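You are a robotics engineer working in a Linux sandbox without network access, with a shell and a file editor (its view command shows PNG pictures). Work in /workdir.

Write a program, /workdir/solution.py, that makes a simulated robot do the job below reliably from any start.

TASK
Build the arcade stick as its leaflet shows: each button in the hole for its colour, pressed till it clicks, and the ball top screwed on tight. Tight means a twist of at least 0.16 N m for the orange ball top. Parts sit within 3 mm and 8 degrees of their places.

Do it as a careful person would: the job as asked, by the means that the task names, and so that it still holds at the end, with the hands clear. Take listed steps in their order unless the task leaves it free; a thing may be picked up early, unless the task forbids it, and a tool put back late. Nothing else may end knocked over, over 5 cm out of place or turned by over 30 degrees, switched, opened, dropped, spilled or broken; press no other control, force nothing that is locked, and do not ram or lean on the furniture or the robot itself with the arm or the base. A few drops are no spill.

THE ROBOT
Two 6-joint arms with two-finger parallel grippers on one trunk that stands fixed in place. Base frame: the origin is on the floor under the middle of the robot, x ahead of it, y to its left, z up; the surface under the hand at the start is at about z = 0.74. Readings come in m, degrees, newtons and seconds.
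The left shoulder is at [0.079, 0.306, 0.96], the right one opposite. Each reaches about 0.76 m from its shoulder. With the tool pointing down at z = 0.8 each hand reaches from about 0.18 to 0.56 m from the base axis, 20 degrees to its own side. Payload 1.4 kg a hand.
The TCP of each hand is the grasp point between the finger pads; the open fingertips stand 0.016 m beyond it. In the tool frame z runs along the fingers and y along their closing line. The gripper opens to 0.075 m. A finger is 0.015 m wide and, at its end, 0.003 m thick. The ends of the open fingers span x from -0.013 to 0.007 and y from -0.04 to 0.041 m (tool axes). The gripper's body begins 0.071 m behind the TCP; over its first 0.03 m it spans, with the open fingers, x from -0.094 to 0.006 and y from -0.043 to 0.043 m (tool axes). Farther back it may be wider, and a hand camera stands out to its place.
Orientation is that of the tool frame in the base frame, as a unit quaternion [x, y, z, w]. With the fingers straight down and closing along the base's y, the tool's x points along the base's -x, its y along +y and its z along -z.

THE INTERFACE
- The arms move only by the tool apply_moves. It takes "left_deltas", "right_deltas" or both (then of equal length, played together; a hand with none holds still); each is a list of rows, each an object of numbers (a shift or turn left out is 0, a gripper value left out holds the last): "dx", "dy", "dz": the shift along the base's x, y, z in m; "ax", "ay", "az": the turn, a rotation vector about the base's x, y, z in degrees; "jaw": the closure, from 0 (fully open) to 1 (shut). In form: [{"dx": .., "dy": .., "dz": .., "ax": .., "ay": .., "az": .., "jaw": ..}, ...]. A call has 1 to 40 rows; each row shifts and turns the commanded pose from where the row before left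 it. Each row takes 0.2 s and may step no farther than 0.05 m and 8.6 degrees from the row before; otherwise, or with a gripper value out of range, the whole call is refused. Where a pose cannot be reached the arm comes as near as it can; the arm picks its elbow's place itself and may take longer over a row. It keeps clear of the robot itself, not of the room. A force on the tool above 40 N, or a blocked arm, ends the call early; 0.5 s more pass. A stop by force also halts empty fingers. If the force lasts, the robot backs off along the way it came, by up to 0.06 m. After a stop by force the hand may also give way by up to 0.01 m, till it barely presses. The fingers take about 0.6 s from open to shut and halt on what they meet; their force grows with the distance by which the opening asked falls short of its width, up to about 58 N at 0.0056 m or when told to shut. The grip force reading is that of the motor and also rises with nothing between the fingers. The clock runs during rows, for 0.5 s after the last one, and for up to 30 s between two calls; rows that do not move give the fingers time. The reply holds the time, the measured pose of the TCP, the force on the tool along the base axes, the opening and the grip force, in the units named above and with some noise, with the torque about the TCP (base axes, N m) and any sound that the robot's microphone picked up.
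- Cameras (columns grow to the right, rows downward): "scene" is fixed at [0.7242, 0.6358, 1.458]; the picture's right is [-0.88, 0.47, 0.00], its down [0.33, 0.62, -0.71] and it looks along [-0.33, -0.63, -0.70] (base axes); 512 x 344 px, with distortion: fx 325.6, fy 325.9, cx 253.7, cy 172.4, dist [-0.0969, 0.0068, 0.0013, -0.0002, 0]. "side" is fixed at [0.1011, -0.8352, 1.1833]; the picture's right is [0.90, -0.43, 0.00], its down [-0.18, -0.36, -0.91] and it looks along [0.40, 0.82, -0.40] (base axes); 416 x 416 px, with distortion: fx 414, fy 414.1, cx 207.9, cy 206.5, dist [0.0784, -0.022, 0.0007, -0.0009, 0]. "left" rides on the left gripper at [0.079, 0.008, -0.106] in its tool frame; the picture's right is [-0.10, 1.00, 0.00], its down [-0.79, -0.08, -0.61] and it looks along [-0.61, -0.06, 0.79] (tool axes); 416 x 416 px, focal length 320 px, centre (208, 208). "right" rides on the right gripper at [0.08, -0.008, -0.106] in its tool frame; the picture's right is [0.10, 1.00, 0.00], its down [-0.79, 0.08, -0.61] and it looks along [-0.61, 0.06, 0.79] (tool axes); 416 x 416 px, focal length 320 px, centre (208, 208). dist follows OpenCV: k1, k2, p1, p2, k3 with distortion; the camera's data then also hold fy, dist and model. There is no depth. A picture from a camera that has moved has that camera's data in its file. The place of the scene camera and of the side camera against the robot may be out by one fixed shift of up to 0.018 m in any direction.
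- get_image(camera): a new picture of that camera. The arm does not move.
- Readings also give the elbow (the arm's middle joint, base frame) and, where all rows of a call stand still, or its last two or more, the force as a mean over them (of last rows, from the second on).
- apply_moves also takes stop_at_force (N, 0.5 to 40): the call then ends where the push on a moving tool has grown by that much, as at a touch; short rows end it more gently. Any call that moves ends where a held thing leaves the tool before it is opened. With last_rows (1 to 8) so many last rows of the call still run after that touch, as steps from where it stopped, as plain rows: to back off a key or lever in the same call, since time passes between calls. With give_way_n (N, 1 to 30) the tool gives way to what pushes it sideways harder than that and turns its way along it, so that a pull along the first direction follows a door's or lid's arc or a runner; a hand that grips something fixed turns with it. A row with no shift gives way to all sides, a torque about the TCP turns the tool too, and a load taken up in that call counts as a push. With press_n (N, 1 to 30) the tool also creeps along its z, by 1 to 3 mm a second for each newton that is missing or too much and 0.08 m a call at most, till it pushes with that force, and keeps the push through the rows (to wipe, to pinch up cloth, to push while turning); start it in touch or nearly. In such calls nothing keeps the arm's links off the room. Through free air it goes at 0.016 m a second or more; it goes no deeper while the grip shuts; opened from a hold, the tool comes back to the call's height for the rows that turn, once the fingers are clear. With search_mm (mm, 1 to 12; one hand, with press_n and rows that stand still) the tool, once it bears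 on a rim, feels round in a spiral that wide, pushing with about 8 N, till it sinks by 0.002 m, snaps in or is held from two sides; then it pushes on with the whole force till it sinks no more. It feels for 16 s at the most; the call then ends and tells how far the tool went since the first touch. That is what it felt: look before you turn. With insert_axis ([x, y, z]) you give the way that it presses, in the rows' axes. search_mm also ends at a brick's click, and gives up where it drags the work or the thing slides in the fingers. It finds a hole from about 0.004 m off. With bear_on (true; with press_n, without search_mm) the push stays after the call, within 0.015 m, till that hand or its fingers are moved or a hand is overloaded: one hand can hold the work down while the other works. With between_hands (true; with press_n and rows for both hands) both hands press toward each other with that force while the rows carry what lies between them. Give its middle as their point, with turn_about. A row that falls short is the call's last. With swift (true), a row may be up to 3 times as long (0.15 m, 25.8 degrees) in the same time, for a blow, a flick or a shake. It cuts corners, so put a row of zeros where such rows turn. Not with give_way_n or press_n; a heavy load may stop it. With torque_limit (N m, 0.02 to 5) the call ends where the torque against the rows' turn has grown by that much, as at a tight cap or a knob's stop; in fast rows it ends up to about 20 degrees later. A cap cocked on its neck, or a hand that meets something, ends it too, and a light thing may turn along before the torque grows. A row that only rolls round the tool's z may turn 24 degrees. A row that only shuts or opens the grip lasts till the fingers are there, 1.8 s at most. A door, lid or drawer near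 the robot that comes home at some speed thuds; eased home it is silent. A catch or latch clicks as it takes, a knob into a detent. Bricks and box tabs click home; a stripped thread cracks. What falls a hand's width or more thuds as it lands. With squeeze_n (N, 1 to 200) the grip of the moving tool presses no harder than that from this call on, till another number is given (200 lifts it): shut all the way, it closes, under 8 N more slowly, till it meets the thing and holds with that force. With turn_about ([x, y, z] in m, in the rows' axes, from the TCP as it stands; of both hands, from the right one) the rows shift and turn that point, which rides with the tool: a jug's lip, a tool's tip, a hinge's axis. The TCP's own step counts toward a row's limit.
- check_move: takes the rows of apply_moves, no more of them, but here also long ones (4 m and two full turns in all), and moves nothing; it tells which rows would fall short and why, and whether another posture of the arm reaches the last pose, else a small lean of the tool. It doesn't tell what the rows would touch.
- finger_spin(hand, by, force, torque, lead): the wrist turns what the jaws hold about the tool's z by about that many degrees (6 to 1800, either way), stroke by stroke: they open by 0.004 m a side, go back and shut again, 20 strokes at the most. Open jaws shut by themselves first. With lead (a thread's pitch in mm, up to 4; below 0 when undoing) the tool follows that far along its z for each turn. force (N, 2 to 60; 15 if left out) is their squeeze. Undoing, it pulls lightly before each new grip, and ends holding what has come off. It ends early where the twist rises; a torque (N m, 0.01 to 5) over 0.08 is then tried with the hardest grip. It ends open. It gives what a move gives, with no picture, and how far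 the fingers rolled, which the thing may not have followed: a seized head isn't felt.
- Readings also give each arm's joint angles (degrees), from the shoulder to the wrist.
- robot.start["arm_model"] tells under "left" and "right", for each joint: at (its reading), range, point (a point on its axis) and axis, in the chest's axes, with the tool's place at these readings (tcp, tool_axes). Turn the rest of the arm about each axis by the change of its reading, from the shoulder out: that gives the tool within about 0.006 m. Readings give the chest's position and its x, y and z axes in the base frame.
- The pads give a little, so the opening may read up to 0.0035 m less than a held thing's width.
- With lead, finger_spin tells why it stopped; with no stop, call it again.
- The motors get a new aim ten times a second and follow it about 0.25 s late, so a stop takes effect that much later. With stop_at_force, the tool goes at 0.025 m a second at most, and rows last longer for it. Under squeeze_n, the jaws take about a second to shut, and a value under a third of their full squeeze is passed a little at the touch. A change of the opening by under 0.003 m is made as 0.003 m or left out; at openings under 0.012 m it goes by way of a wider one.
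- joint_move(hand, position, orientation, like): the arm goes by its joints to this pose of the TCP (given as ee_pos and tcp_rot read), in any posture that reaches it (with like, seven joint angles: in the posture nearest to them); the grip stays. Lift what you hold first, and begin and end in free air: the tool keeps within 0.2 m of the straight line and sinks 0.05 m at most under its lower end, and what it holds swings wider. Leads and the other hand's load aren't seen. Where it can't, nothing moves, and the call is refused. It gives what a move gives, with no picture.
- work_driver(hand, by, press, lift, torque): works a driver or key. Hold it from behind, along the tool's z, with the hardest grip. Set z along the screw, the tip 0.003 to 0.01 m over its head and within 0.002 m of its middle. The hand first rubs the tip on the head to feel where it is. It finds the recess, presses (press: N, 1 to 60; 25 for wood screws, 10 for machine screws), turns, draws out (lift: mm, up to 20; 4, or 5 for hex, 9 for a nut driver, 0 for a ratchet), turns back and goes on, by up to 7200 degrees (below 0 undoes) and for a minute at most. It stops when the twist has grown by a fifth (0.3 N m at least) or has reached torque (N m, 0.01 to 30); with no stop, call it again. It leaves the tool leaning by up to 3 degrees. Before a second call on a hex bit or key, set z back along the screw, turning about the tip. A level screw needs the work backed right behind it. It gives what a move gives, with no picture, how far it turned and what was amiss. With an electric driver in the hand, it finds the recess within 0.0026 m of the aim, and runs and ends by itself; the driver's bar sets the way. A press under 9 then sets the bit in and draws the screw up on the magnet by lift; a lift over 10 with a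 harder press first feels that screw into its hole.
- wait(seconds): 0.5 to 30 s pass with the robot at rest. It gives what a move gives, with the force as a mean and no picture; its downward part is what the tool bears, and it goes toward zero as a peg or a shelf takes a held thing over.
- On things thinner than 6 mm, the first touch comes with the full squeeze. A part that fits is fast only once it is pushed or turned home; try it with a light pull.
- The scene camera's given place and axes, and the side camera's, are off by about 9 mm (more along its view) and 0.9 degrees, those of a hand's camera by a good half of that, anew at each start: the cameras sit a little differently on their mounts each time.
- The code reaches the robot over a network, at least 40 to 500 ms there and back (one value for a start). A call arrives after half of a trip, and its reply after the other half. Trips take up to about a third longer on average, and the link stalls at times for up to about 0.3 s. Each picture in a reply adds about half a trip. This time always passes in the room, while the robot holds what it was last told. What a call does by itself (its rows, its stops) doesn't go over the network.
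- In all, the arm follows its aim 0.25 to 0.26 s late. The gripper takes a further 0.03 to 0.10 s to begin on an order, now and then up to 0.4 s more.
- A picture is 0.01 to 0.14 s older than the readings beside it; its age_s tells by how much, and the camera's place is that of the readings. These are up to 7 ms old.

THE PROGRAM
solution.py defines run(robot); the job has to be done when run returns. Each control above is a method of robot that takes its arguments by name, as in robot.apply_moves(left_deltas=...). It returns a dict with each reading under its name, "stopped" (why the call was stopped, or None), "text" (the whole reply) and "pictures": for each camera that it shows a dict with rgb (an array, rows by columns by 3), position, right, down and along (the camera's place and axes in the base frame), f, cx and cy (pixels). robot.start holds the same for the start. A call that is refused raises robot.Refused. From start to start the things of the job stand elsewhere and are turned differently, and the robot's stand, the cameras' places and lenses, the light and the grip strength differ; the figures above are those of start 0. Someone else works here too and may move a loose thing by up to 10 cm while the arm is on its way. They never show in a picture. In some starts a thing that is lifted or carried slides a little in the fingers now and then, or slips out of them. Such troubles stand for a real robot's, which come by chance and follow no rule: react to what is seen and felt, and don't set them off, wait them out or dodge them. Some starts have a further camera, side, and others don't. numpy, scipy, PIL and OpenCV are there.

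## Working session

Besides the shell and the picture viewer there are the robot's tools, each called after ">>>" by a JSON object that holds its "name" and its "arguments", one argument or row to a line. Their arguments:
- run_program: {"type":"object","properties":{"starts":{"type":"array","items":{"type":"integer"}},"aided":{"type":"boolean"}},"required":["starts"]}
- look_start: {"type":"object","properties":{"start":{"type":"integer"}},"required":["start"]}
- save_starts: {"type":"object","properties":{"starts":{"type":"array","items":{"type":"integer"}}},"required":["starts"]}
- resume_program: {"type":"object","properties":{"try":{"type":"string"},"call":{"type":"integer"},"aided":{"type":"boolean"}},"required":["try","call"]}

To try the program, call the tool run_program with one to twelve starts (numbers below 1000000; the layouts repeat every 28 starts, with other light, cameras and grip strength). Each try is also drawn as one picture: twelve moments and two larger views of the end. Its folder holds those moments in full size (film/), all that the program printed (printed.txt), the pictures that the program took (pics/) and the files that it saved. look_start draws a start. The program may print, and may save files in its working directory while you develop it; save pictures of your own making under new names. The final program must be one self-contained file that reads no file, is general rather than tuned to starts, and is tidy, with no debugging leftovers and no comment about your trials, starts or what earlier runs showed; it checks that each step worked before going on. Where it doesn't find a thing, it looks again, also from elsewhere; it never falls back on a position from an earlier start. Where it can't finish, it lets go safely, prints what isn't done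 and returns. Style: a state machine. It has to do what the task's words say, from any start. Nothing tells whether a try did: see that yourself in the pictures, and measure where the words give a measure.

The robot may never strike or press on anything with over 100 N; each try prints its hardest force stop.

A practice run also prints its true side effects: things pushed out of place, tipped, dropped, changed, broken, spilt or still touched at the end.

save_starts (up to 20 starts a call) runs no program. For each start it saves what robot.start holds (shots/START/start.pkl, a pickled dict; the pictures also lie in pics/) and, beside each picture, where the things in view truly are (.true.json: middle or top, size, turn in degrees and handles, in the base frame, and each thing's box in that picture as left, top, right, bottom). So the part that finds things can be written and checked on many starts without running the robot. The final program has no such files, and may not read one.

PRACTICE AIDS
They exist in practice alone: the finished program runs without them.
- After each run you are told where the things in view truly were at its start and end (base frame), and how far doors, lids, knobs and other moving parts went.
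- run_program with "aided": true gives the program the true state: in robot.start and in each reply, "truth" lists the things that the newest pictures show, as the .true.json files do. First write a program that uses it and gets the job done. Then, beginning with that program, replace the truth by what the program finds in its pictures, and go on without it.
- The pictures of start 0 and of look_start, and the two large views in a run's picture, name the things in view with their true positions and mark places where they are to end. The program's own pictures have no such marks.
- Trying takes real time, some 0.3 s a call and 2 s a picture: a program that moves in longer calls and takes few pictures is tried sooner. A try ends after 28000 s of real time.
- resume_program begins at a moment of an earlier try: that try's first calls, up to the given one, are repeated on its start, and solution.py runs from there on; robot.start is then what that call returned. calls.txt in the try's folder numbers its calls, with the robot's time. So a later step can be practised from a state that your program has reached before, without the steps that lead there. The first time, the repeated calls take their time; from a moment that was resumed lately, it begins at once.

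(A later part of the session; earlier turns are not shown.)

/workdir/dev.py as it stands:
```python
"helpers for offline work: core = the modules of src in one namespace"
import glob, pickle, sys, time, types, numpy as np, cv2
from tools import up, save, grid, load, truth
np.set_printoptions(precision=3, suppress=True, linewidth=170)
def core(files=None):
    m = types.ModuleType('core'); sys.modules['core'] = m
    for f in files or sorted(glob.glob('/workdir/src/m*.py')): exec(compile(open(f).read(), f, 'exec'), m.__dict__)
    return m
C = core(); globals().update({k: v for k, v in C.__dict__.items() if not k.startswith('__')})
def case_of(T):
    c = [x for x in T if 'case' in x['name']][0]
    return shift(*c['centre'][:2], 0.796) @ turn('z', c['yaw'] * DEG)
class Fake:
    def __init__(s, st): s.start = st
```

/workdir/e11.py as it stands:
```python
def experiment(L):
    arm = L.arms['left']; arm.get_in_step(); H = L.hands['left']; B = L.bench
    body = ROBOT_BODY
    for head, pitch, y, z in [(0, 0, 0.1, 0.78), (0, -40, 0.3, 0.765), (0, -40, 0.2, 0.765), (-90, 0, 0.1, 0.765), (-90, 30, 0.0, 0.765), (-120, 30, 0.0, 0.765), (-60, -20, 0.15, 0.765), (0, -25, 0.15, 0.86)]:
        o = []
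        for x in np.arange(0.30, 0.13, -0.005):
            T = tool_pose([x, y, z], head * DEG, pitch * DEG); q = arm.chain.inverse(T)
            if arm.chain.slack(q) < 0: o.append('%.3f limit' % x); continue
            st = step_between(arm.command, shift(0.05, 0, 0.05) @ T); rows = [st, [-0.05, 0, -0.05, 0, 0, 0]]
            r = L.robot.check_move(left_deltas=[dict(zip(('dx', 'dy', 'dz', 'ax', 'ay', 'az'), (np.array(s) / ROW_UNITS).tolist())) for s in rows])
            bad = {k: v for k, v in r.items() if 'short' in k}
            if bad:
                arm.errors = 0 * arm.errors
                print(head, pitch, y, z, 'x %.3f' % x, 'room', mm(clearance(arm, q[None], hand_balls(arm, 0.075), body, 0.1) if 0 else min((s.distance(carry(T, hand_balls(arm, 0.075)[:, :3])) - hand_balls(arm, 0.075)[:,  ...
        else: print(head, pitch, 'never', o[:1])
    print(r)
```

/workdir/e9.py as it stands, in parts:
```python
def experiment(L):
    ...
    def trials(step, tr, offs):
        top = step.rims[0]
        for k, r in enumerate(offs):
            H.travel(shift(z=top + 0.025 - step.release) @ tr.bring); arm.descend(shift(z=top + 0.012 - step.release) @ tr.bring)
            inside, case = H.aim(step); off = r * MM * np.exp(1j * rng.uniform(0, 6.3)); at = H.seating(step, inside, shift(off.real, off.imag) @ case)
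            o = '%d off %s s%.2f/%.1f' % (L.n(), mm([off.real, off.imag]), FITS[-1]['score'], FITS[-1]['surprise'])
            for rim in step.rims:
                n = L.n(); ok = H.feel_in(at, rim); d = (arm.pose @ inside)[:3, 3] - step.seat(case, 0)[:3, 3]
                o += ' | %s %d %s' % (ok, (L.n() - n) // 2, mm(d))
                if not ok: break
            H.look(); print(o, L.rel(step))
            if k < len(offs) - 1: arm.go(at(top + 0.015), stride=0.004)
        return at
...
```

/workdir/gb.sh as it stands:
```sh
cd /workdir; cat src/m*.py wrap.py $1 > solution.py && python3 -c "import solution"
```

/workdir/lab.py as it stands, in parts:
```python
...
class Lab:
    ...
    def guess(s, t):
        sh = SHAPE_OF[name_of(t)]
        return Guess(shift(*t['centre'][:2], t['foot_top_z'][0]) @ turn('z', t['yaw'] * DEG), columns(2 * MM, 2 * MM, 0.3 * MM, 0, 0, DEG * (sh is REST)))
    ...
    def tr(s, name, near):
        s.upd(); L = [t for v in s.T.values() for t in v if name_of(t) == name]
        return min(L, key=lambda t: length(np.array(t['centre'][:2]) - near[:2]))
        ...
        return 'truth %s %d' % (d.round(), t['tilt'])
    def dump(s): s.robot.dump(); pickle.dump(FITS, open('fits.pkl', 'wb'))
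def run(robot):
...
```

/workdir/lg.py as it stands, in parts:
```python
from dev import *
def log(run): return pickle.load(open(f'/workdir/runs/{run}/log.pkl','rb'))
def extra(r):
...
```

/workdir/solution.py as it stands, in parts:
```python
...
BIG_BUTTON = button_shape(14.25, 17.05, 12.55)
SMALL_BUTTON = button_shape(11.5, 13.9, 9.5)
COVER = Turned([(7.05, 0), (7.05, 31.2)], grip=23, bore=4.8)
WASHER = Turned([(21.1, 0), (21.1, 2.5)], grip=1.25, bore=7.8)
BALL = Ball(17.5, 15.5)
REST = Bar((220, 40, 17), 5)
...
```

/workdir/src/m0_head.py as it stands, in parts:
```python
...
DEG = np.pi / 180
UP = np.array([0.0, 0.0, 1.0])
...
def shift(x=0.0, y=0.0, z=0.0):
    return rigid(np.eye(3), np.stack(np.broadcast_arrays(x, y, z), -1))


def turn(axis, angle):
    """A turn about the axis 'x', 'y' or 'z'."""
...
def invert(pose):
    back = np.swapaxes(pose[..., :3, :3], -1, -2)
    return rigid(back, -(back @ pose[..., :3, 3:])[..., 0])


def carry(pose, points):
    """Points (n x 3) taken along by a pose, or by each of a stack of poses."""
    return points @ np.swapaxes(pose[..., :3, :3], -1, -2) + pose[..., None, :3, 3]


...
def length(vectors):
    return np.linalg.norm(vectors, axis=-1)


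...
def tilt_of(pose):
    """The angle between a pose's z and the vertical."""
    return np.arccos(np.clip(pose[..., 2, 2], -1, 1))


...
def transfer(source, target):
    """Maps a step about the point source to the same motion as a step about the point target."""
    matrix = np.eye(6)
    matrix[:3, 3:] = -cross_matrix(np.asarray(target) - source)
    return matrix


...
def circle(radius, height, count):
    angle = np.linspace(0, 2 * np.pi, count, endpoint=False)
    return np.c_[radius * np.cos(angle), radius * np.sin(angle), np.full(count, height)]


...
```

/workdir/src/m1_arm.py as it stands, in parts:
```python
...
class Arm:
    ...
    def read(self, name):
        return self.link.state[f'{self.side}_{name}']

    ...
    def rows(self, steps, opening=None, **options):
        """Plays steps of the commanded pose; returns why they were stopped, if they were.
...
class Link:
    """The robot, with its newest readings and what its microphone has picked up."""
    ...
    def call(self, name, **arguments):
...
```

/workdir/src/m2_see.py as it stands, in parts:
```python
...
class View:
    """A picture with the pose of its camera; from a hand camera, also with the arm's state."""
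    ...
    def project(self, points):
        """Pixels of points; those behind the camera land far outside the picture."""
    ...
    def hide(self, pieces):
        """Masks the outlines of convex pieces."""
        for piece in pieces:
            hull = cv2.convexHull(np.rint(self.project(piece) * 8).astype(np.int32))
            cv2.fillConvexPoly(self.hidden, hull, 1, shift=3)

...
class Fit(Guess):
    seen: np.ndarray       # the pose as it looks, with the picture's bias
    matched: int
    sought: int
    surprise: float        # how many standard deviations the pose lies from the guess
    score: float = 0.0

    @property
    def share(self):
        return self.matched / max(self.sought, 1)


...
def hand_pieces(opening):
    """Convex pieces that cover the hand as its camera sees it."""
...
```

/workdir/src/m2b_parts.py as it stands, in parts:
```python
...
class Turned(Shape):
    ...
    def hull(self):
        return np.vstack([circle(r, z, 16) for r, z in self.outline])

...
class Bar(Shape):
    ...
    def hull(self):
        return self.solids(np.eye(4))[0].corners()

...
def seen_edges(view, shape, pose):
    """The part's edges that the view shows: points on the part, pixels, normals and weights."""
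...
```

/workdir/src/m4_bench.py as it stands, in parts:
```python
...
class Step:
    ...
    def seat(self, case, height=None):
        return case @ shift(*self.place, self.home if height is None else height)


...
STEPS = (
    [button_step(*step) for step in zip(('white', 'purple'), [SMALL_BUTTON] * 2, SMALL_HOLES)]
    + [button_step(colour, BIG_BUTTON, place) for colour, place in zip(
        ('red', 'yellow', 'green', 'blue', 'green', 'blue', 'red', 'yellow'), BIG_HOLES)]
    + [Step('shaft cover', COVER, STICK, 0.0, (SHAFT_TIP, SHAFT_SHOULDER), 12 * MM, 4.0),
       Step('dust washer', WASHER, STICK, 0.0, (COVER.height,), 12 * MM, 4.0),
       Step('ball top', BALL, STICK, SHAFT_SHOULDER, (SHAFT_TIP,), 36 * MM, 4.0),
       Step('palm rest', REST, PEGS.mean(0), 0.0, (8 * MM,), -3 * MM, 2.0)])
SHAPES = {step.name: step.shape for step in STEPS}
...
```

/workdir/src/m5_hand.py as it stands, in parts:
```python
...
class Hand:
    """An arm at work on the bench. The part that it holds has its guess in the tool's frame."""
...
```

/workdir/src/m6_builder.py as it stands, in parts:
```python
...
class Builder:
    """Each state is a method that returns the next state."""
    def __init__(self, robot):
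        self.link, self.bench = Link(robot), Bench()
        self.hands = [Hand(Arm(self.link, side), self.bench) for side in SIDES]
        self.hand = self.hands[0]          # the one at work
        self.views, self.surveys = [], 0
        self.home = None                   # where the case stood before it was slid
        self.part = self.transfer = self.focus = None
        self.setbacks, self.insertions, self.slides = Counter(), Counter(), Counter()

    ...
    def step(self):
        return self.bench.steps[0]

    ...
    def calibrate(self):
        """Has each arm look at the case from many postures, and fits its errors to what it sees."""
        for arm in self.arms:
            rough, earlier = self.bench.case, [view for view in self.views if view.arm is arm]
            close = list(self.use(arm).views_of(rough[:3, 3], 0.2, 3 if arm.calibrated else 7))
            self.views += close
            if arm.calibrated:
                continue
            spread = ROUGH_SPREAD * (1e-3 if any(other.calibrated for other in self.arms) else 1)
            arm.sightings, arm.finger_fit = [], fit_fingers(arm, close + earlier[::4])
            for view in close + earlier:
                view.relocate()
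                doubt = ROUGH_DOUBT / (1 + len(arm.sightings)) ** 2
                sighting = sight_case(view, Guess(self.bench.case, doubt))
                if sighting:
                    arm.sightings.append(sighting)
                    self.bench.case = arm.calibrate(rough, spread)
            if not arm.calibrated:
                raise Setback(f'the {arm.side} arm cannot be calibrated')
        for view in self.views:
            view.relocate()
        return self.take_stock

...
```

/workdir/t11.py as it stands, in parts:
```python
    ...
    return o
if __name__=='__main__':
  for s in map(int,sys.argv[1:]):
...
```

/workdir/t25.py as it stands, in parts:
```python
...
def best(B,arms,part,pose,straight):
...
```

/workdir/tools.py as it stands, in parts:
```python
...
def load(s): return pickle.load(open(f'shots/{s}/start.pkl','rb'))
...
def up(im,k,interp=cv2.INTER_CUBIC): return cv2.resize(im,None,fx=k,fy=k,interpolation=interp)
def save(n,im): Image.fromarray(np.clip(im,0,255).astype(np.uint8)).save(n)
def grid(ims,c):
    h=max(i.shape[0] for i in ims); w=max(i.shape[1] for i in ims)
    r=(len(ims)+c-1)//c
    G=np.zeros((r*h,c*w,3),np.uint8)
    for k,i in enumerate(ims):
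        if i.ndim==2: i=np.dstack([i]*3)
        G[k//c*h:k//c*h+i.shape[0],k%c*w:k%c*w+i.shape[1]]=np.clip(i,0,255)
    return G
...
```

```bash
            if tool is not None:
                hand.set_down(tool)
                return self.choose
        raise Setback(f'there is no place for the {hand.part.name}')

    # -- fitting it

    def bring(self):
        hand, step = self.hand, self.step
        seat = step.seat(self.bench.case, step.release)
        tool = plan_delivery(hand.arm, hand.part, seat, self.bench.solids(), step.care)
        if tool is None or self.insertions[hand.part] >= 2:
            return self.put_aside
        self.insertions[hand.part] += 1
        self.focus = seat[:3, 3]
        hand.insert(step, tool)
        return self.inspect

    def seated(self, height):
        """Whether the part is seen in its seat, at this height. If it is seen askew there, it is
        noted as loose."""
        bench, step = self.bench, self.step
        seat = step.seat(bench.case, height)
        doubt = columns(0.7 * MM, 0.7 * MM, 8 * MM, 4 * DEG, 4 * DEG, DEG * (step.shape is REST))
        if step.shape is BALL:
            doubt = doubt[:, :3]
        views, fit = [], None
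        for view in itertools.chain([self.hand.look()], self.views_of_seat(seat)):
            case = case_in(view.without([carry(seat, step.shape.hull())]), bench)
            if case and case.matched > 30:
                view.pose = bench.case @ invert(case.pose) @ view.pose
            views = best_views(views + [view], bench, carry(seat, step.shape.head.hull()), 3)
            if views:
                fit = fit_in_views(views, step.shape.head, Guess(seat, doubt), 30)
                miss = abs(step_between(seat, fit.pose))
                if fit.score > 0.28 and length(miss[:3]) + length(fit.doubt[2]) < 3 * MM and length(miss[3:]) < 7 * DEG:
                    return True
        if fit and fit.score > 0.4 and step.shape is not BALL:
            bench.loose.append(Part(step.name, step.shape, fit, studied=True))
        return False

    def views_of_seat(self, seat):
        yield from self.hand_for(seat[:3, 3]).views_of(seat[:3, 3], 0.17, 3)

    def inspect(self):
        step = self.step
        if not self.seated(step.release if step.shape is BALL else step.home):
            raise Setback(f'the {step.name} is not in its seat')
        return self.secure

    def secure(self):
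        return {BIG_BUTTON: self.press, SMALL_BUTTON: self.press, BALL: self.screw}.get(self.step.shape, self.tick_off)

    def press(self):
        step = self.step
        cap = step.seat(self.bench.case)[:3, 3] + (step.shape.height + MM) * UP
        touch = plan_touch(self.arms, cap, FINGERTIP, 0, self.bench.solids())
        if touch is None or not self.use(touch[0]).press(touch[1]):
            raise Setback(f'the {step.name} has not clicked')
        return self.tick_off

    def screw(self):
        step = self.step
        centre = step.seat(self.bench.case, (step.home + step.release) / 2)[:3, 3] + BALL.middle
        plan = plan_stroke(self.arms, centre, BALL_OPENING, self.bench.solids())
        if plan is None:
            raise Setback('no arm can turn the ball top')
        self.use(plan[0]).screw(plan[1])
        if not self.seated(step.home):
            raise Setback('the ball top is not down on the shaft')
        return self.tick_off

    def tick_off(self):
        print(f'Fitted: {self.step.name}.')
        self.bench.fitted.append(self.step)
        return self.choose

    # -- when something has gone wrong

    def recover(self):
        """Gets the hand clear, and makes sure of the case."""
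        hand = self.hand
        if hand.part and hand.has_lost():
            self.focus = hand.arm.pose[:3, 3]
        hand.get_clear()
        if self.bench.terrain is None or self.bench.case is None or not self.sees_case(self.bench.case):
            return self.look_around
        return self.bring if hand.part else self.search

    def search(self):
        """Looks for a part that is missing: in its seat, round the place of the trouble, all over."""
        bench, step = self.bench, self.step
        if step.name in bench.missing() and self.seated(step.release if step.shape is BALL else step.home):
            return self.secure
        if step.name in bench.missing():
            focus = np.r_[self.focus[:2], ground(bench, self.focus[:2])]
            find_parts(list(self.hand_for(focus).views_of(focus, 0.28, 4)), bench, bench.missing(), habit=0.04)
        return self.look_around if step.name in bench.missing() else self.choose

    def finish(self):
        """Sets down what is held, gets the hands out of the way and tells what is not done."""
        for action in (self.hand.get_clear, lambda: self.hand.part and self.put_aside(),
                       *(hand.park for hand in self.hands)):
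            try:
                action()
            except (Setback, self.link.robot.Refused) as setback:
                print(f'Setback: {setback}.')
        left = ', '.join(step.name for step in self.bench.steps)
        print(f'Not done: {left}.' if left else 'The arcade stick is built.')


def run(robot):
    Builder(robot).run()
E
python3 - <<'E'
def sub(p, *pairs):
    s=open(p).read()
    for a,b in pairs:
        assert s.count(a)==1,(p,a,s.count(a))
        s=s.replace(a,b)
    open(p,'w').write(s)
sub('/workdir/src/m4_bench.py',("self.terrain, self.rack = None, np.zeros(3)","self.terrain = self.rack = None       # the rack is where the washer was first seen"))
s=open('/workdir/src/m4b_find.py').read()
s=s[:s.index("def free_places(")]+'''def free_places(bench, solids, needed):
    """Places spread over the bare table, near the case, with so much room round them."""
    room = CELL * ndimage.distance_transform_edt(bench.terrain.bare)
    points = np.dstack([MAP_POINTS, np.full(room.shape, TABLE + 10 * MM)])
    for solid in solids:
        room = np.minimum(room, solid.distance(points))
    reach = length(MAP_POINTS[..., None, :] - ARM_BASES).min(-1)
    merit = np.minimum(room, needed + 30 * MM) - 0.3 * abs(reach - 0.38) - 0.1 * beyond_case(bench, MAP_POINTS)
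    merit[(room < needed) | (abs(reach - 0.4) > 0.2) | (MAP_POINTS[..., 0] < 0.2) | ~bench.terrain.firm] = -np.inf
    places = []
    while len(places) < 12 and merit.max() > -np.inf:
        places.append(MAP_POINTS[np.unravel_index(merit.argmax(), merit.shape)])
        merit[length(MAP_POINTS - places[-1]) < 80 * MM] = -np.inf
    return places


def spots_for(bench, part, lying):
    """Poses in which a part can be set down: standing, and if need be on its side."""
    shape, solids = part.shape, bench.solids(part)
    if bench.rack is not None:
        solids.append(drum(shift(*bench.rack), BOARD_REACH, -0.1, 0.1))
    places = free_places(bench, solids, min(length(shape.hull()[:, :2]).max(), 55 * MM) + 25 * MM)
    ways = [(place, yaw * DEG, 0.0) for place in places for yaw in range(0, 180, 20 if shape is REST else 180)]
    if lying:
        ways += [(place, yaw * DEG, tilt) for place in places[:3] for yaw in range(0, 360, 45)
                 for tilt in ((np.pi / 2,) if shape is BALL else shape.lies)]
    spots = [shape.resting(shift(*place) @ turn('z', yaw) @ turn('y', tilt) @ shift(z=-shape.height / 2), TABLE)
             for place, yaw, tilt in ways]
    if shape is REST:
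        line = np.linspace(-1, 1, 12)[:, None] * [REST.half[0], 0, 0] + REST.middle
        spots = [spot for spot in spots
                 if min(solid.distance(carry(spot, line)).min() for solid in solids) > 40 * MM
                 and bench.terrain.is_bare(carry(spot, line)).all()]
    return spots
'''
s=s.replace("BOARD_REACH = 0.115          #","BOARD_REACH = 90 * MM        #")
s=s.replace("""        bench.loose += [Part(name, shape, fit) for fit in fits[:count]]""","""        bench.loose += [Part(name, shape, fit, 'button' in name and fit.score > 0.5 and tilt_of(fit.pose) < DEG)
                        for fit in fits[:count]]""")
open('/workdir/src/m4b_find.py','w').write(s)
E
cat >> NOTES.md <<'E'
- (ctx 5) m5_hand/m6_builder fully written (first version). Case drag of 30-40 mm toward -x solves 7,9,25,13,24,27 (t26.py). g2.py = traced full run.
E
```

```text
(no output)
```

```bash
cd /workdir; df -h . | tail -1; du -sh runs; ls runs/023_start112 runs/023_start112/pics | head -30; head -5 runs/023_start112/calls.txt; sed -n 1,12p runs/019_start0/calls.txt | cut -c1-200; python3 - <<'E'
import pickle
L=pickle.load(open('/workdir/runs/019_start0/log.pkl','rb'))
print([ (k, type(v).__name__) for k,v in L[373][2].items()])
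print(L[373][2]['stopped']); print([x for x in L[375][2]['truth'] if 'ball' in x['name'] or 'case' in x['name']])
E
```

```text
/dev/vda        252G  2.9G   79G   4% /
1.2G	runs
runs/023_start112:
calls.txt
film
film.png
pics
printed.txt
solution.py
views.pkl

runs/023_start112/pics:
000_left.json
000_left.png
000_right.json
000_right.png
000_scene.json
000_scene.png
000_side.json
000_side.png
004_left.json
004_left.png
006_left.json
006_left.png
009_left.json
009_left.png
011_left.json
011_left.png
014_left.json
014_left.png
016_left.json
016_left.png
1 0.9 s joint_move
2 7.0 s apply_moves
3 7.5 s get_image
4 10.5 s apply_moves
5 10.8 s get_image
1 0.8 s joint_move
2 4.6 s apply_moves
3 5.4 s joint_move
4 12.6 s apply_moves
5 12.7 s get_image
6 17.7 s apply_moves
7 17.7 s get_image
8 23.5 s apply_moves
9 23.6 s get_image
10 30.9 s apply_moves
11 31.0 s get_image
12 34.2 s apply_moves
[('stopped', 'str'), ('text', 'str'), ('clock', 'float'), ('left_ee_pos', 'list'), ('left_tcp_rot', 'list'), ('left_wrist_force', 'list'), ('left_ft_torque', 'list'), ('left_gripper_width', 'float'), ('left_grip_force', 'float'), ('left_joint angles', 'list'), ('left_elbow', 'list'), ('right_ee_pos', 'list'), ('right_tcp_rot', 'list'), ('right_wrist_force', 'list'), ('right_ft_torque', 'list'), ('right_gripper_width', 'float'), ('right_grip_force', 'float'), ('right_joint angles', 'list'), ('right_elbow', 'list'), ("left joints allow a turn about the tool's z of", 'list'), ('chest position', 'list'), ('chest axes', 'list'), ('stopped in row 27 (left hand)', 'str'), ('truth', 'list'), ('pictures', 'dict')]
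stopped in row 27 (left hand): the torque grew by the amount asked; the commanded pose is now the measured one
[{'name': 'grey arcade stick case', 'centre': [0.509, -0.104, 0.789], 'size': [0.3, 0.2, 0.098], 'yaw': -93.0, 'tilt': 0, 'foot_top_z': [0.74, 0.838]}, {'name': 'orange ball top', 'centre': [0.529, -0.01, 0.845], 'size': [0.034, 0.034, 0.033], 'yaw': -6.0, 'tilt': 0, 'foot_top_z': [0.828, 0.861]}]
```

```bash
cd /workdir; cat > wrap.py <<'E'

import pickle, time, traceback, io, os
np.set_printoptions(precision=2, suppress=True, linewidth=170)
mm = lambda d: (np.array(d) * 1e3).round(1)
class Logged:
    def __init__(s, robot): s.r = robot; s.start = robot.start; s.Refused = robot.Refused; s.log = [('start', None, robot.start)]; s.off = 0
    def __getattr__(s, n):
        def f(**k):
            try: r = getattr(s.r, n)(**k)
            except s.Refused as e: s.log.append((n, k, {'text': 'REFUSED ' + str(e)})); raise
            s.log.append((n, k, dict(r, pictures={c: {a: b for a, b in p.items() if a != 'rgb'} for c, p in r.get('pictures', {}).items()}))); return r
        return f
    def n(s): return len(s.log) - 1 + s.off
    def dump(s): pickle.dump(s.log, open('log.pkl', 'wb'))
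def name_of(t):
    n = t['name']
    return n.replace('small ', '').replace('arcade ', '') if 'button' in n else next((k for k in ('shaft cover', 'dust washer', 'ball top', 'palm rest') if k in n), None)
SHARED = STEPS + [BIG_BUTTON, SMALL_BUTTON, COVER, WASHER, BALL, REST, BIG_BUTTON.head, SMALL_BUTTON.head]
class Pk(pickle.Pickler):
    def persistent_id(s, o):
        if isinstance(o, Link): return 'link'
        if isinstance(o, (Step, Shape)): return next(k for k, x in enumerate(SHARED) if x is o)
class Up(pickle.Unpickler):
    def persistent_load(s, k): return s.link if k == 'link' else SHARED[k]
    def find_class(s, m, n): return globals()[n] if n in globals() and not m.startswith('numpy') else super().find_class(m, n)
def freeze(o): f = io.BytesIO(); Pk(f).dump(o); return f.getvalue()
def thaw(b, link): u = Up(io.BytesIO(b)); u.link = link; return u.load()
FITS, TRACE, SNAPS = [], [], {}
def note(*a): TRACE.append('%d %s' % (ROBOT.n(), ' '.join(map(str, a))))
_look = Hand.look
def look(s): v = _look(s); v.n = ROBOT.n(); return v
Hand.look = look
_fit_part = fit_part
def fit_part(view, shape, guess, draws=30, blur=np.zeros((6, 0))):
    f = _fit_part(view, shape, guess, draws, blur)
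    if STATE not in ('take_stock',): FITS.append(dict(i=getattr(view, 'n', 0), side=view.arm.side, state=STATE, pose=view.pose, tool=view.tool, opening=view.opening, shape=next(k for k, x in enumerate(SHARED) if x is shape), guess=(guess.pose, guess.doubt), blur=blur, draws=draws, fit=f.pose, doubt=f.doubt, seen=f.seen, score=f.score, surprise=f.surprise))
    return f
STATE = ''
def traced(name):
    f = getattr(Builder, name)
    def g(s):
        global STATE
        STATE = name; n0, t0, k0 = ROBOT.n(), time.time(), len(FITS)
        if name in ('choose', 'secure', 'recover', 'bring', 'plan') or name == 'take_stock':
            d = dict(s.__dict__, views=[]); tr = s.bench.terrain
            if tr is not None:
                if not hasattr(tr, 'key'): tr.key = len(SNAPS); SNAPS['terrain', tr.key] = freeze(tr)
                s.bench.terrain = tr.key
            SNAPS[n0, name] = freeze(d); s.bench.terrain = tr
        out = ''
        try: return f(s)
        except Exception as e: out = 'SETBACK ' + str(e)[:150]; raise
        finally:
            if name == 'plan' and s.transfer and not out: out = '%s cost %.1f lean %.0f %s' % (s.transfer.arm.side, s.transfer.cost, 180 - tilt_of(s.transfer.take) / DEG, 'direct' if s.transfer.spot is None else 'spot')
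            if name == 'choose' and s.bench.steps: out = '=== ' + s.step.name + ' ' + out
            if ROBOT.n() > n0 or out: TRACE.append('%d-%d %s %.0fs %s %s' % (n0, ROBOT.n(), name, time.time() - t0, ' '.join('%.2f/%.1f' % (x['score'], x['surprise']) for x in FITS[k0:][-6:]), out))
    setattr(Builder, name, g)
for n in 'look_around find_case calibrate take_stock choose study plan make_room pick hand_over put_aside bring inspect secure press screw tick_off recover search finish'.split(): traced(n)
def verdict(b):
    T = b.link.call('get_image', camera='scene').get('truth')
    if not T: return 'no truth'
    if 'side' in ROBOT.start['pictures']: T = T + b.link.call('get_image', camera='side')['truth']
    c = next(t for t in T if 'case' in t['name']); case = shift(*c['centre'][:2], 0.796) @ turn('z', c['yaw'] * DEG); bad = []; worst = 0
    for st in STEPS:
        want = st.seat(case)[:3, 3] + st.shape.height / 2 * UP
        L = [(length(t['centre'] - want), t['tilt']) for t in T if name_of(t) == st.name]
        d, tilt = min(L, default=(9, 0))
        if d > 0.0032 or min(tilt, 180 - tilt) > 6: bad.append('%s %.0f/%d' % (st.name, d * 1e3, tilt))
        else: worst = max(worst, d)
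    return 'off: %s; worst of the rest %.1f' % (bad, worst * 1e3)
def run(robot):
    global ROBOT
    R = ROBOT = Logged(robot); t0 = time.time(); b = None
    try:
        b = main(R)
        print('calls', R.n(), 'clock %.0f' % b.link.state['clock'], 'real %.0f' % (time.time() - t0), 'setbacks', dict(b.setbacks), verdict(b))
    finally:
        R.dump(); pickle.dump(FITS, open('fits.pkl', 'wb')); pickle.dump(SNAPS, open('snaps.pkl', 'wb')); open('trace.txt', 'w').write('\n'.join(TRACE) + '\n')
def resumed(R, run, call, name):
    S = pickle.load(open(f'/workdir/runs/{run}/snaps.pkl', 'rb')); first = pickle.load(open(f'/workdir/runs/{run}/log.pkl', 'rb'))[0][2]
    now = R.start; R.start = {**first, **now, 'pictures': first['pictures']}; R.log[0] = ('start', None, R.start); R.off = call
    b = Builder.__new__(Builder); link = Link(R); b.__dict__.update(thaw(S[call, name], link))
    if b.bench.terrain is not None: b.bench.terrain = thaw(S['terrain', b.bench.terrain], link); del b.bench.terrain.key
    return b
def go(b, state):
    first = b.look_around
    def once(): del b.look_around; return state
    b.look_around = once; b.run()
_print = print
def print(*a):
    if not str(a[0]).startswith('Fitted'): _print(*a)
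E
cat > g2.py <<'E'
def main(R):
    b = Builder(R); b.run(); return b
E
sh gb.sh g2.py; echo ok
```

```text
ok
```

>>> {"name": "run_program", "arguments": {
  "starts": [0],
  "aided": true
}}

```text
start 0: the program crashed; ended at 199 s after 96 calls; force stops 0; side effects: none; picture: runs/024_start0/film.png
truly, at the start (base frame, m): grey arcade stick case middle [0.509, -0.104, 0.789], turned -93.0 degrees; black shaft cover middle [0.661, 0.073, 0.755], turned -107.0 degrees; white dust washer middle [0.583, 0.175, 0.755], turned -90.0 degrees; wooden palm rest middle [0.439, 0.281, 0.748], turned -1.0 degrees; red arcade button middle [0.356, -0.301, 0.756], turned 46.0 degrees; yellow arcade button middle [0.593, 0.372, 0.756], turned -7.0 degrees; green arcade button middle [0.417, -0.379, 0.756], turned -136.0 degrees; blue arcade button middle [0.417, -0.476, 0.756], turned 83.0 degrees; green arcade button middle [0.295, 0.099, 0.756], turned -25.0 degrees; blue arcade button middle [0.604, -0.377, 0.756], turned -157.0 degrees; red arcade button middle [0.512, -0.377, 0.756], turned -20.0 degrees; yellow arcade button middle [0.398, 0.125, 0.756], turned -175.0 degrees; small white arcade button middle [0.344, -0.201, 0.756], turned 179.0 degrees; small purple arcade button middle [0.748, 0.136, 0.756], turned -99.0 degrees; orange ball top middle [0.664, 0.144, 0.756], turned -2.0 degrees; black pickup middle [0.43, -0.54, 0.757], turned -90.0 degrees
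truly, at the end (base frame, m): grey arcade stick case middle [0.509, -0.104, 0.789], turned -93.0 degrees; black shaft cover middle [0.661, 0.073, 0.755], turned -107.0 degrees; white dust washer middle [0.583, 0.175, 0.755], turned -90.0 degrees; wooden palm rest middle [0.439, 0.281, 0.748], turned -1.0 degrees; red arcade button middle [0.356, -0.301, 0.756], turned 46.0 degrees; yellow arcade button middle [0.593, 0.372, 0.756], turned -7.0 degrees; green arcade button middle [0.417, -0.379, 0.756], turned -136.0 degrees; blue arcade button middle [0.417, -0.476, 0.756], turned 83.0 degrees; green arcade button middle [0.295, 0.099, 0.756], turned -25.0 degrees; blue arcade button middle [0.604, -0.377, 0.756], turned -157.0 degrees; red arcade button middle [0.512, -0.377, 0.756], turned -20.0 degrees; yellow arcade button middle [0.398, 0.125, 0.756], turned -175.0 degrees; small white arcade button middle [0.344, -0.201, 0.756], turned 179.0 degrees; small purple arcade button middle [0.748, 0.136, 0.756], turned -99.0 degrees; orange ball top middle [0.664, 0.144, 0.756], turned -2.0 degrees; black pickup middle [0.43, -0.54, 0.757], turned -90.0 degrees
Traceback (most recent call last):
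  File "solution.py", line 2485, in run
    b = main(R)
  File "solution.py", line 2503, in main
    b = Builder(R); b.run(); return b
                    ~~~~~^^
  File "solution.py", line 2099, in run
    state = state()
  File "solution.py", line 2459, in g
    SNAPS[n0, name] = freeze(d); s.bench.terrain = tr
                      ~~~~~~^^^
  File "solution.py", line 2436, in freeze
    def freeze(o): f = io.BytesIO(); Pk(f).dump(o); return f.getvalue()
                                     ~~~~~~~~~~^^^
_pickle.PicklingError: Can't pickle <class '<run_path>.Bench'>: import of module '<run_path>' failed
```

```bash
cd /workdir; python3 - <<'E'
s=open('wrap.py').read()
s=s.replace("        if isinstance(o, Link): return 'link'\n","        if isinstance(o, Link): return 'link'\n        if isinstance(o, type) and o.__module__ == Link.__module__: return o.__name__\n")
s=s.replace("return s.link if k == 'link' else SHARED[k]","return s.link if k == 'link' else globals()[k] if isinstance(k, str) else SHARED[k]")
s=s.replace("    def find_class(s, m, n): return globals()[n] if n in globals() and not m.startswith('numpy') else super().find_class(m, n)\n","")
open('wrap.py','w').write(s)
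E
sh gb.sh g2.py; echo ok
```

```text
ok
```

>>> {"name": "run_program", "arguments": {
  "starts": [0],
  "aided": true
}}

```text
start 0: the program ran to its end; ended at 536 s after 246 calls; force stops 0; side effects: none; picture: runs/025_start0/film.png
truly, at the start (base frame, m): grey arcade stick case middle [0.509, -0.104, 0.789], turned -93.0 degrees; black shaft cover middle [0.661, 0.073, 0.755], turned -107.0 degrees; white dust washer middle [0.583, 0.175, 0.755], turned -90.0 degrees; wooden palm rest middle [0.439, 0.281, 0.748], turned -1.0 degrees; red arcade button middle [0.356, -0.301, 0.756], turned 46.0 degrees; yellow arcade button middle [0.593, 0.372, 0.756], turned -7.0 degrees; green arcade button middle [0.417, -0.379, 0.756], turned -136.0 degrees; blue arcade button middle [0.417, -0.476, 0.756], turned 83.0 degrees; green arcade button middle [0.295, 0.099, 0.756], turned -25.0 degrees; blue arcade button middle [0.604, -0.377, 0.756], turned -157.0 degrees; red arcade button middle [0.512, -0.377, 0.756], turned -20.0 degrees; yellow arcade button middle [0.398, 0.125, 0.756], turned -175.0 degrees; small white arcade button middle [0.344, -0.201, 0.756], turned 179.0 degrees; small purple arcade button middle [0.748, 0.136, 0.756], turned -99.0 degrees; orange ball top middle [0.664, 0.144, 0.756], turned -2.0 degrees; black pickup middle [0.43, -0.54, 0.757], turned -90.0 degrees
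truly, at the end (base frame, m): grey arcade stick case middle [0.509, -0.104, 0.789], turned -93.0 degrees; black shaft cover middle [0.661, 0.073, 0.755], turned -107.0 degrees; white dust washer middle [0.583, 0.175, 0.755], turned -90.0 degrees; wooden palm rest middle [0.439, 0.281, 0.748], turned -1.0 degrees; red arcade button middle [0.356, -0.301, 0.756], turned 46.0 degrees; yellow arcade button middle [0.593, 0.372, 0.756], turned -7.0 degrees; green arcade button middle [0.417, -0.379, 0.756], turned -136.0 degrees; blue arcade button middle [0.417, -0.476, 0.756], turned 83.0 degrees; green arcade button middle [0.295, 0.099, 0.756], turned -25.0 degrees; blue arcade button middle [0.604, -0.377, 0.756], turned -157.0 degrees; red arcade button middle [0.512, -0.377, 0.756], turned -20.0 degrees; yellow arcade button middle [0.398, 0.125, 0.756], turned -175.0 degrees; small white arcade button middle [0.593, 0.016, 0.791], turned -150.0 degrees; small purple arcade button middle [0.748, 0.136, 0.756], turned -99.0 degrees; orange ball top middle [0.664, 0.144, 0.756], turned -2.0 degrees; black pickup middle [0.43, -0.54, 0.757], turned -90.0 degrees
Setback: the purple button is not where it was seen.
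Setback: the purple button has not clicked.
Setback: the purple button is out of reach.
Setback: the purple button is out of reach.
Setback: the purple button has not clicked.
Setback: the purple button has not clicked.
Setback: the purple button is out of reach.
Setback: the purple button is out of reach.
Setback: the purple button has not clicked.
Setback: the purple button has not clicked.
Not done: purple button, red button, yellow button, green button, blue button, green button, blue button, red button, yellow button, shaft cover, dust washer, ball top, palm rest.
calls 244 clock 536 real 161 setbacks {1: 10} off: ['purple button 246/0', 'red button 269/0', 'yellow button 305/0', 'green button 234/0', 'blue button 175/0', 'green button 279/0', 'blue button 262/0', 'red button 189/0', 'yellow button 359/0', 'shaft cover 166/0', 'dust washer 197/0', 'ball top 223/0', 'palm rest 385/0']; worst of the rest 1.1
```

```bash
cd /workdir; cat runs/025_start0/trace.txt | head -40
cat > lg.py <<'E'
from dev import *
import json
SHARED = STEPS + [BIG_BUTTON, SMALL_BUTTON, COVER, WASHER, BALL, REST, BIG_BUTTON.head, SMALL_BUTTON.head]
def rdir(run):
    run=str(run); return sorted(glob.glob('/workdir/runs/%s*'%run if '_' not in run else '/workdir/runs/'+run))[0]
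def log(run): return pickle.load(open(rdir(run)+'/log.pkl','rb'))
def extra(r): return [l.split('; the commanded')[0] for l in r['text'].split('\n') if not l.startswith(('clock','left_','right_','chest')) and 'joints allow' not in l]
def picture(run,i):
    f=glob.glob(rdir(run)+'/pics/%03d_*.png'%i)[0]; return dict(json.load(open(f[:-3]+'json')),rgb=cv2.imread(f)[...,::-1].copy())
def pics(run,idx,k=1,crop=None,cols=4,name='v/a.png',gamma=0.7):
    ims=[]
    for i in idx:
        im=picture(run,i)['rgb']
        if crop: im=im[crop[1]:crop[3],crop[0]:crop[2]]
        im=(255*(up(im,k)/255.).clip(0,1)**gamma).astype(np.uint8); cv2.putText(im,str(i),(4,16),0,0.6,(255,255,0),2); ims.append(im)
    save(name,grid(ims,cols))
class FakeArm:
    def __init__(s,m): s.m=m
    def mount(s): return s.m
def fits(run,a=0,b=10**6):
    F=[d for d in pickle.load(open(rdir(run)+'/fits.pkl','rb')) if a<=d['i']<=b]; P={}
    for d in F:
        P.setdefault(d['i'],None); P[d['i']]=P[d['i']] or picture(run,d['i'])
        v=View(P[d['i']]); v.pose=d['pose']; v.opening=d['opening']; v.arm=FakeArm(invert(d['tool'])@d['pose'])
        v.hide(carry(d['tool'],p) for p in hand_pieces(v.opening)); d['view']=v; d['shape']=SHARED[d['shape']]
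    return F
def draw(v,shape,pose,size=300,txt='',half=None,dots=True):
    P=v.project(carry(pose,shape.hull())).clip(0,415); c=(P.min(0)+P.max(0))/2; half=half or max((P.max(0)-P.min(0)).max()*0.75,12); k=size/2/half
    M=np.array([[k,0,size/2-k*c[0]],[0,k,size/2-k*c[1]]]); im=cv2.warpAffine(v.rgb,M,(size,size),flags=cv2.INTER_CUBIC)
    im=(255*(im/max(np.percentile(im,98),1)).clip(0,1)**0.7).astype(np.uint8)
    if dots:
      for u in seen_edges(v,shape,pose)[1]: cv2.circle(im,tuple(np.rint((M@np.r_[u,1])*8).astype(int)),8,(255,0,255),-1,shift=3)
    im=np.ascontiguousarray(im[::-1,::-1]); cv2.putText(im,txt,(3,14),0,0.45,(0,255,255),1); return im
def showfits(F,size=220,cols=7,name='v/a.png',**k):
    save(name,grid([draw(d['view'],d['shape'],d['seen'],size,'%d %s s%.2f u%.1f'%(d['i'],d['state'][:4],d['score'],d['surprise']),**k) for d in F],cols))
if __name__=='__main__':
    cmd,run,a,b=sys.argv[1],sys.argv[2],int(sys.argv[3]),int(sys.argv[4])
    if cmd=='fits':
        F=fits(run,a,b); best={}
        for d in F:
            if d['i'] not in best or d['score']>best[d['i']]['score']: best[d['i']]=d
        showfits(F if len(F)<=14 else list(best.values())[:28])
    if cmd=='pics': pics(run,[i for i in range(a,b+1) if glob.glob(rdir(run)+'/pics/%03d_*.png'%i)][:12])
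    if cmd=='calls':
        L=log(run); off=int(sys.argv[5]) if len(sys.argv)>5 else 0
        for i in range(a,b+1):
            n,k,r=L[i-off]
            if n=='apply_moves':
                h='left' if 'left_deltas' in k else 'right'; rows=k[h+'_deltas']
                print(i,h[0],len(rows),'d',np.round([1e3*sum(x[c] for x in rows) for c in ('dx','dy','dz')],1),'jaw %.2f'%rows[0]['jaw'] if 'jaw' in rows[0] else '','p',np.round(np.array(r.get(h+'_ee_pos',0))*1e3,1),'F',r.get(h+'_wrist_force'),'Tz',r.get(h+'_ft_torque',[0]*3)[2],'w %.1f'%(1e3*r.get(h+'_gripper_width',0)),*extra(r))
            else: print(i,n,*extra(r)[:1]*(n!='get_image'))
E
python3 lg.py fits 025 97 150
```

```text
0-60 look_around 26s  
60-65 find_case 6s  
65-96 calibrate 22s  
96-96 choose 0s  === white button 
96-96 plan 1s  left cost 7.2 lean 35 direct
96-105 pick 6s 0.42/0.4 0.45/1.5 0.52/1.0 
105-113 bring 5s 0.34/1.0 
113-114 inspect 0s 0.63/0.3 
114-118 press 2s  
118-118 choose 0s  === purple button 
118-118 plan 6s  left cost 15.1 lean 55 direct
118-122 pick 3s 0.67/0.2 0.17/0.7 SETBACK the purple button is not where it was seen
122-129 recover 5s  
129-132 search 1s 0.61/0.9 0.58/1.0 0.59/1.7 
132-138 press 4s  SETBACK the purple button has not clicked
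138-143 recover 2s  
143-150 search 5s 0.58/1.4 0.61/0.7 0.48/0.8 0.58/1.4 0.61/0.7 0.52/1.2 
150-150 choose 0s  === purple button 
150-150 plan 0s  left cost 15.1 lean 55 direct
150-150 plan 0s  SETBACK the purple button is out of reach
150-155 recover 2s  
155-163 search 5s 0.58/1.7 0.61/0.5 0.48/1.1 0.58/1.7 0.61/0.5 0.49/1.0 
163-163 choose 0s  === purple button 
163-163 plan 0s  SETBACK the purple button is out of reach
163-168 recover 2s  
168-171 search 1s 0.64/1.6 0.60/1.2 0.61/1.1 
171-177 press 5s  SETBACK the purple button has not clicked
177-182 recover 2s  
182-185 search 1s 0.60/0.8 0.56/1.6 0.60/2.0 
185-191 press 4s  SETBACK the purple button has not clicked
191-196 recover 2s  
196-203 search 5s 0.62/1.4 0.60/0.5 0.50/1.5 0.62/1.4 0.60/0.5 0.50/1.5 
203-203 choose 0s  === purple button 
203-203 plan 0s  SETBACK the purple button is out of reach
203-208 recover 2s  
208-215 search 5s 0.63/1.3 0.62/1.1 0.50/0.9 0.63/1.3 0.62/1.1 0.51/1.2 
215-215 choose 0s  === purple button 
215-215 plan 0s  SETBACK the purple button is out of reach
215-220 recover 2s  
220-221 search 0s 0.61/1.6 Traceback (most recent call last):
  File "/workdir/lg.py", line 39, in <module>
    F=fits(run,a,b); best={}
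  File "/workdir/lg.py", line 23, in fits
    P.setdefault(d['i'],None); P[d['i']]=P[d['i']] or picture(run,d['i'])
                                                      ~~~~~~~^^^^^^^^^^^^
  File "/workdir/lg.py", line 9, in picture
    f=glob.glob(rdir(run)+'/pics/%03d_*.png'%i)[0]; return dict(json.load(open(f[:-3]+'json')),rgb=cv2.imread(f)[...,::-1].copy())
      ~~~~~~~~~~~~~~~~~~~~~~~~~~~~~~~~~~~~~~~~~^^^
IndexError: list index out of range
```

View /workdir/v/a.png

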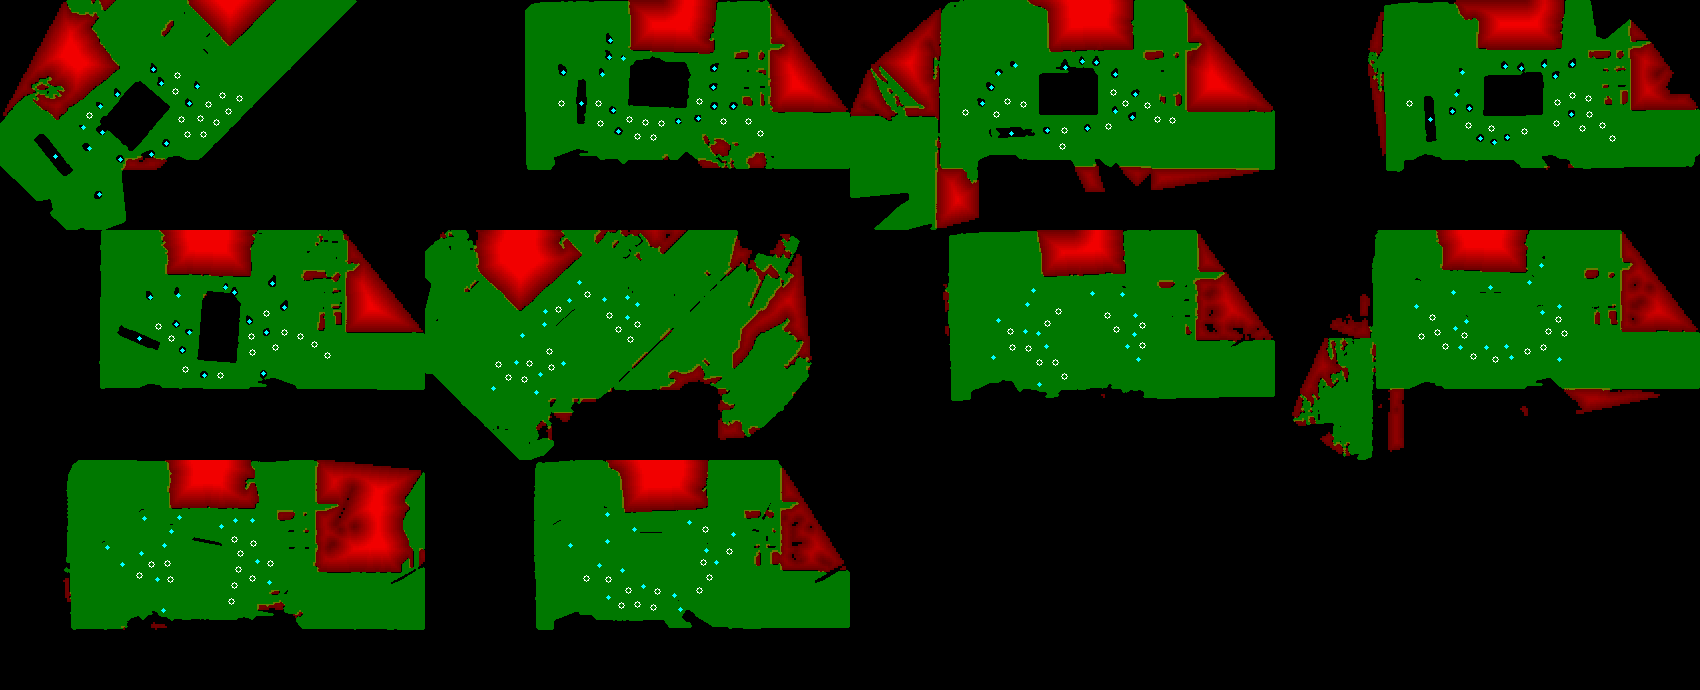

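```bash
cd /workdir; ls runs/025_start0/pics | grep png | sed -n '5,8p;44,56p' | tr '\n' ' '; grep get_image runs/025_start0/calls.txt | sed -n '1,4p;40,52p' | cut -d' ' -f1 | tr '\n' ' '
```

```text
007_left.png 009_left.png 012_left.png 014_left.png 110_left.png 113_left.png 115_left.png 118_left.png 120_left.png 122_left.png 125_left.png 127_left.png 129_left.png 136_left.png 142_left.png 150_left.png 152_left.png 5 7 9 11 86 88 90 92 94 96 98 100 102 108 114 120 122 
```

```bash
cd /workdir; python3 - <<'E'
s=open('lg.py').read()
s=s.replace("""    f=glob.glob(rdir(run)+'/pics/%03d_*.png'%i)[0]; return""","""    f=picmap(run)[i]; return""")
s=s.replace("def picture(run,i):","""import functools,os
@functools.cache
def picmap(run):
    F=sorted((f for f in glob.glob(rdir(run)+'/pics/*.png') if not os.path.basename(f).startswith('000')),key=lambda f:int(os.path.basename(f).split('_')[0]))
    N=[int(l.split()[0]) for l in open(rdir(run)+'/calls.txt') if 'get_image' in l]
    return dict(zip(N[::-1],F[::-1]))
def picture(run,i):""")
s=s.replace("if glob.glob(rdir(run)+'/pics/%03d_*.png'%i)]","if i in picmap(run)]")
open('lg.py','w').write(s)
E
python3 lg.py fits 025 97 150; python3 lg.py calls 025 96 124
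```

```text
96 get_image
97 l 14 d [ -22.5 -103.5 -109.1] jaw 0.47 p [ 326.2 -188.6  834.1] F [0.0, -1.7, -0.3] Tz 0.02 w 40.0
98 get_image
99 l 14 d [  3.4  -8.8 -33.3]  p [ 329.8 -198.   802. ] F [-1.0, 0.5, 0.8] Tz 0.03 w 40.0
100 get_image
101 l 8 d [  2.8  -4.2 -18.3]  p [ 332.6 -202.2  783.2] F [-0.3, 0.1, 0.4] Tz 0.03 w 40.0
102 get_image
103 l 1 d [ 1.  -0.5  3.5]  p [ 331.8 -201.9  782.5] F [-0.4, 1.7, 0.1] Tz -0.01 w 40.0
104 l 1 d [0. 0. 0.] jaw 1.00 p [ 332.4 -201.6  782.9] F [0.1, 0.0, -0.7] Tz -0.01 w 25.9
105 l 6 d [-6.7 14.5 47. ]  p [ 325.9 -187.7  826.6] F [1.3, -1.3, 0.1] Tz 0.03 w 25.9
106 l 23 d [258.1 204.1  28.3]  p [582.4  15.3 860.1] F [-2.1, 2.3, -1.1] Tz -0.03 w 25.9
107 l 6 d [  1.5   0.9 -14.6]  p [584.8  16.3 845.1] F [-0.6, 0.2, -0.6] Tz 0.02 w 25.9
108 get_image
109 l 9 d [ -0.9   0.4 -22.1]  p [584.7  16.8 825.2] F [0.1, -0.3, 0.1] Tz -0.02 w 25.9
110 l 2 d [-0.8 -0.1 -2.2]  p [584.5  16.6 823.9] F [0.8, -0.4, 0.4] Tz -0.02 w 25.9
111 l 1 d [ 0.7 -1.   4.3]  p [584.4  16.3 824.2] F [-1.0, 1.0, -0.2] Tz 0.01 w 25.9
112 l 1 d [0. 0. 0.] jaw 0.47 p [584.5  16.4 824.1] F [-0.5, 0.1, -0.1] Tz 0.0 w 40.0
113 l 6 d [ 0.5  0.3 50.2]  p [584.6  17.  869.5] F [1.0, -0.5, -0.4] Tz -0.01 w 40.0
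114 get_image
115 l 2 d [  2.   -2.7 -22.4] jaw 1.00 p [587.9  15.3 856.9] F [-2.7, 1.9, 0.6] Tz -0.04 w 0.0
116 l 11 d [ -1.1  -1.3 -25.2]  p [587.   12.7 831.5] F [0.5, 0.3, 0.6] Tz -0.03 w 0.0
117 l 14 d [0.9 1.1 5.2]  p [587.   13.8 831.9] F [-3.1, 2.2, -0.2] Tz 0.0 w 0.0 heard: snap
118 l 6 d [ 0.5  0.1 35.2]  p [586.7  15.1 861.1] F [-2.8, 0.9, -0.9] Tz 0.01 w 0.0
119 l 10 d [129.3 119.5 -46. ] jaw 0.47 p [715.1 131.9 821.6] F [-1.6, -0.5, 0.1] Tz 0.02 w 40.0
120 get_image
121 l 12 d [ 16.7   1.6 -28.9]  p [733.6 134.6 794.9] F [-2.6, 0.5, 1.3] Tz 0.05 w 40.0
122 get_image
123 l 1 d [ 0.3 -0.6  2.9]  p [734.3 133.4 797.3] F [-0.2, -0.2, -0.4] Tz 0.0 w 40.0
124 l 1 d [0. 0. 0.] jaw 0.31 p [733.9 133.9 794.9] F [-0.5, 1.1, -1.1] Tz 0.01 w 52.0
```

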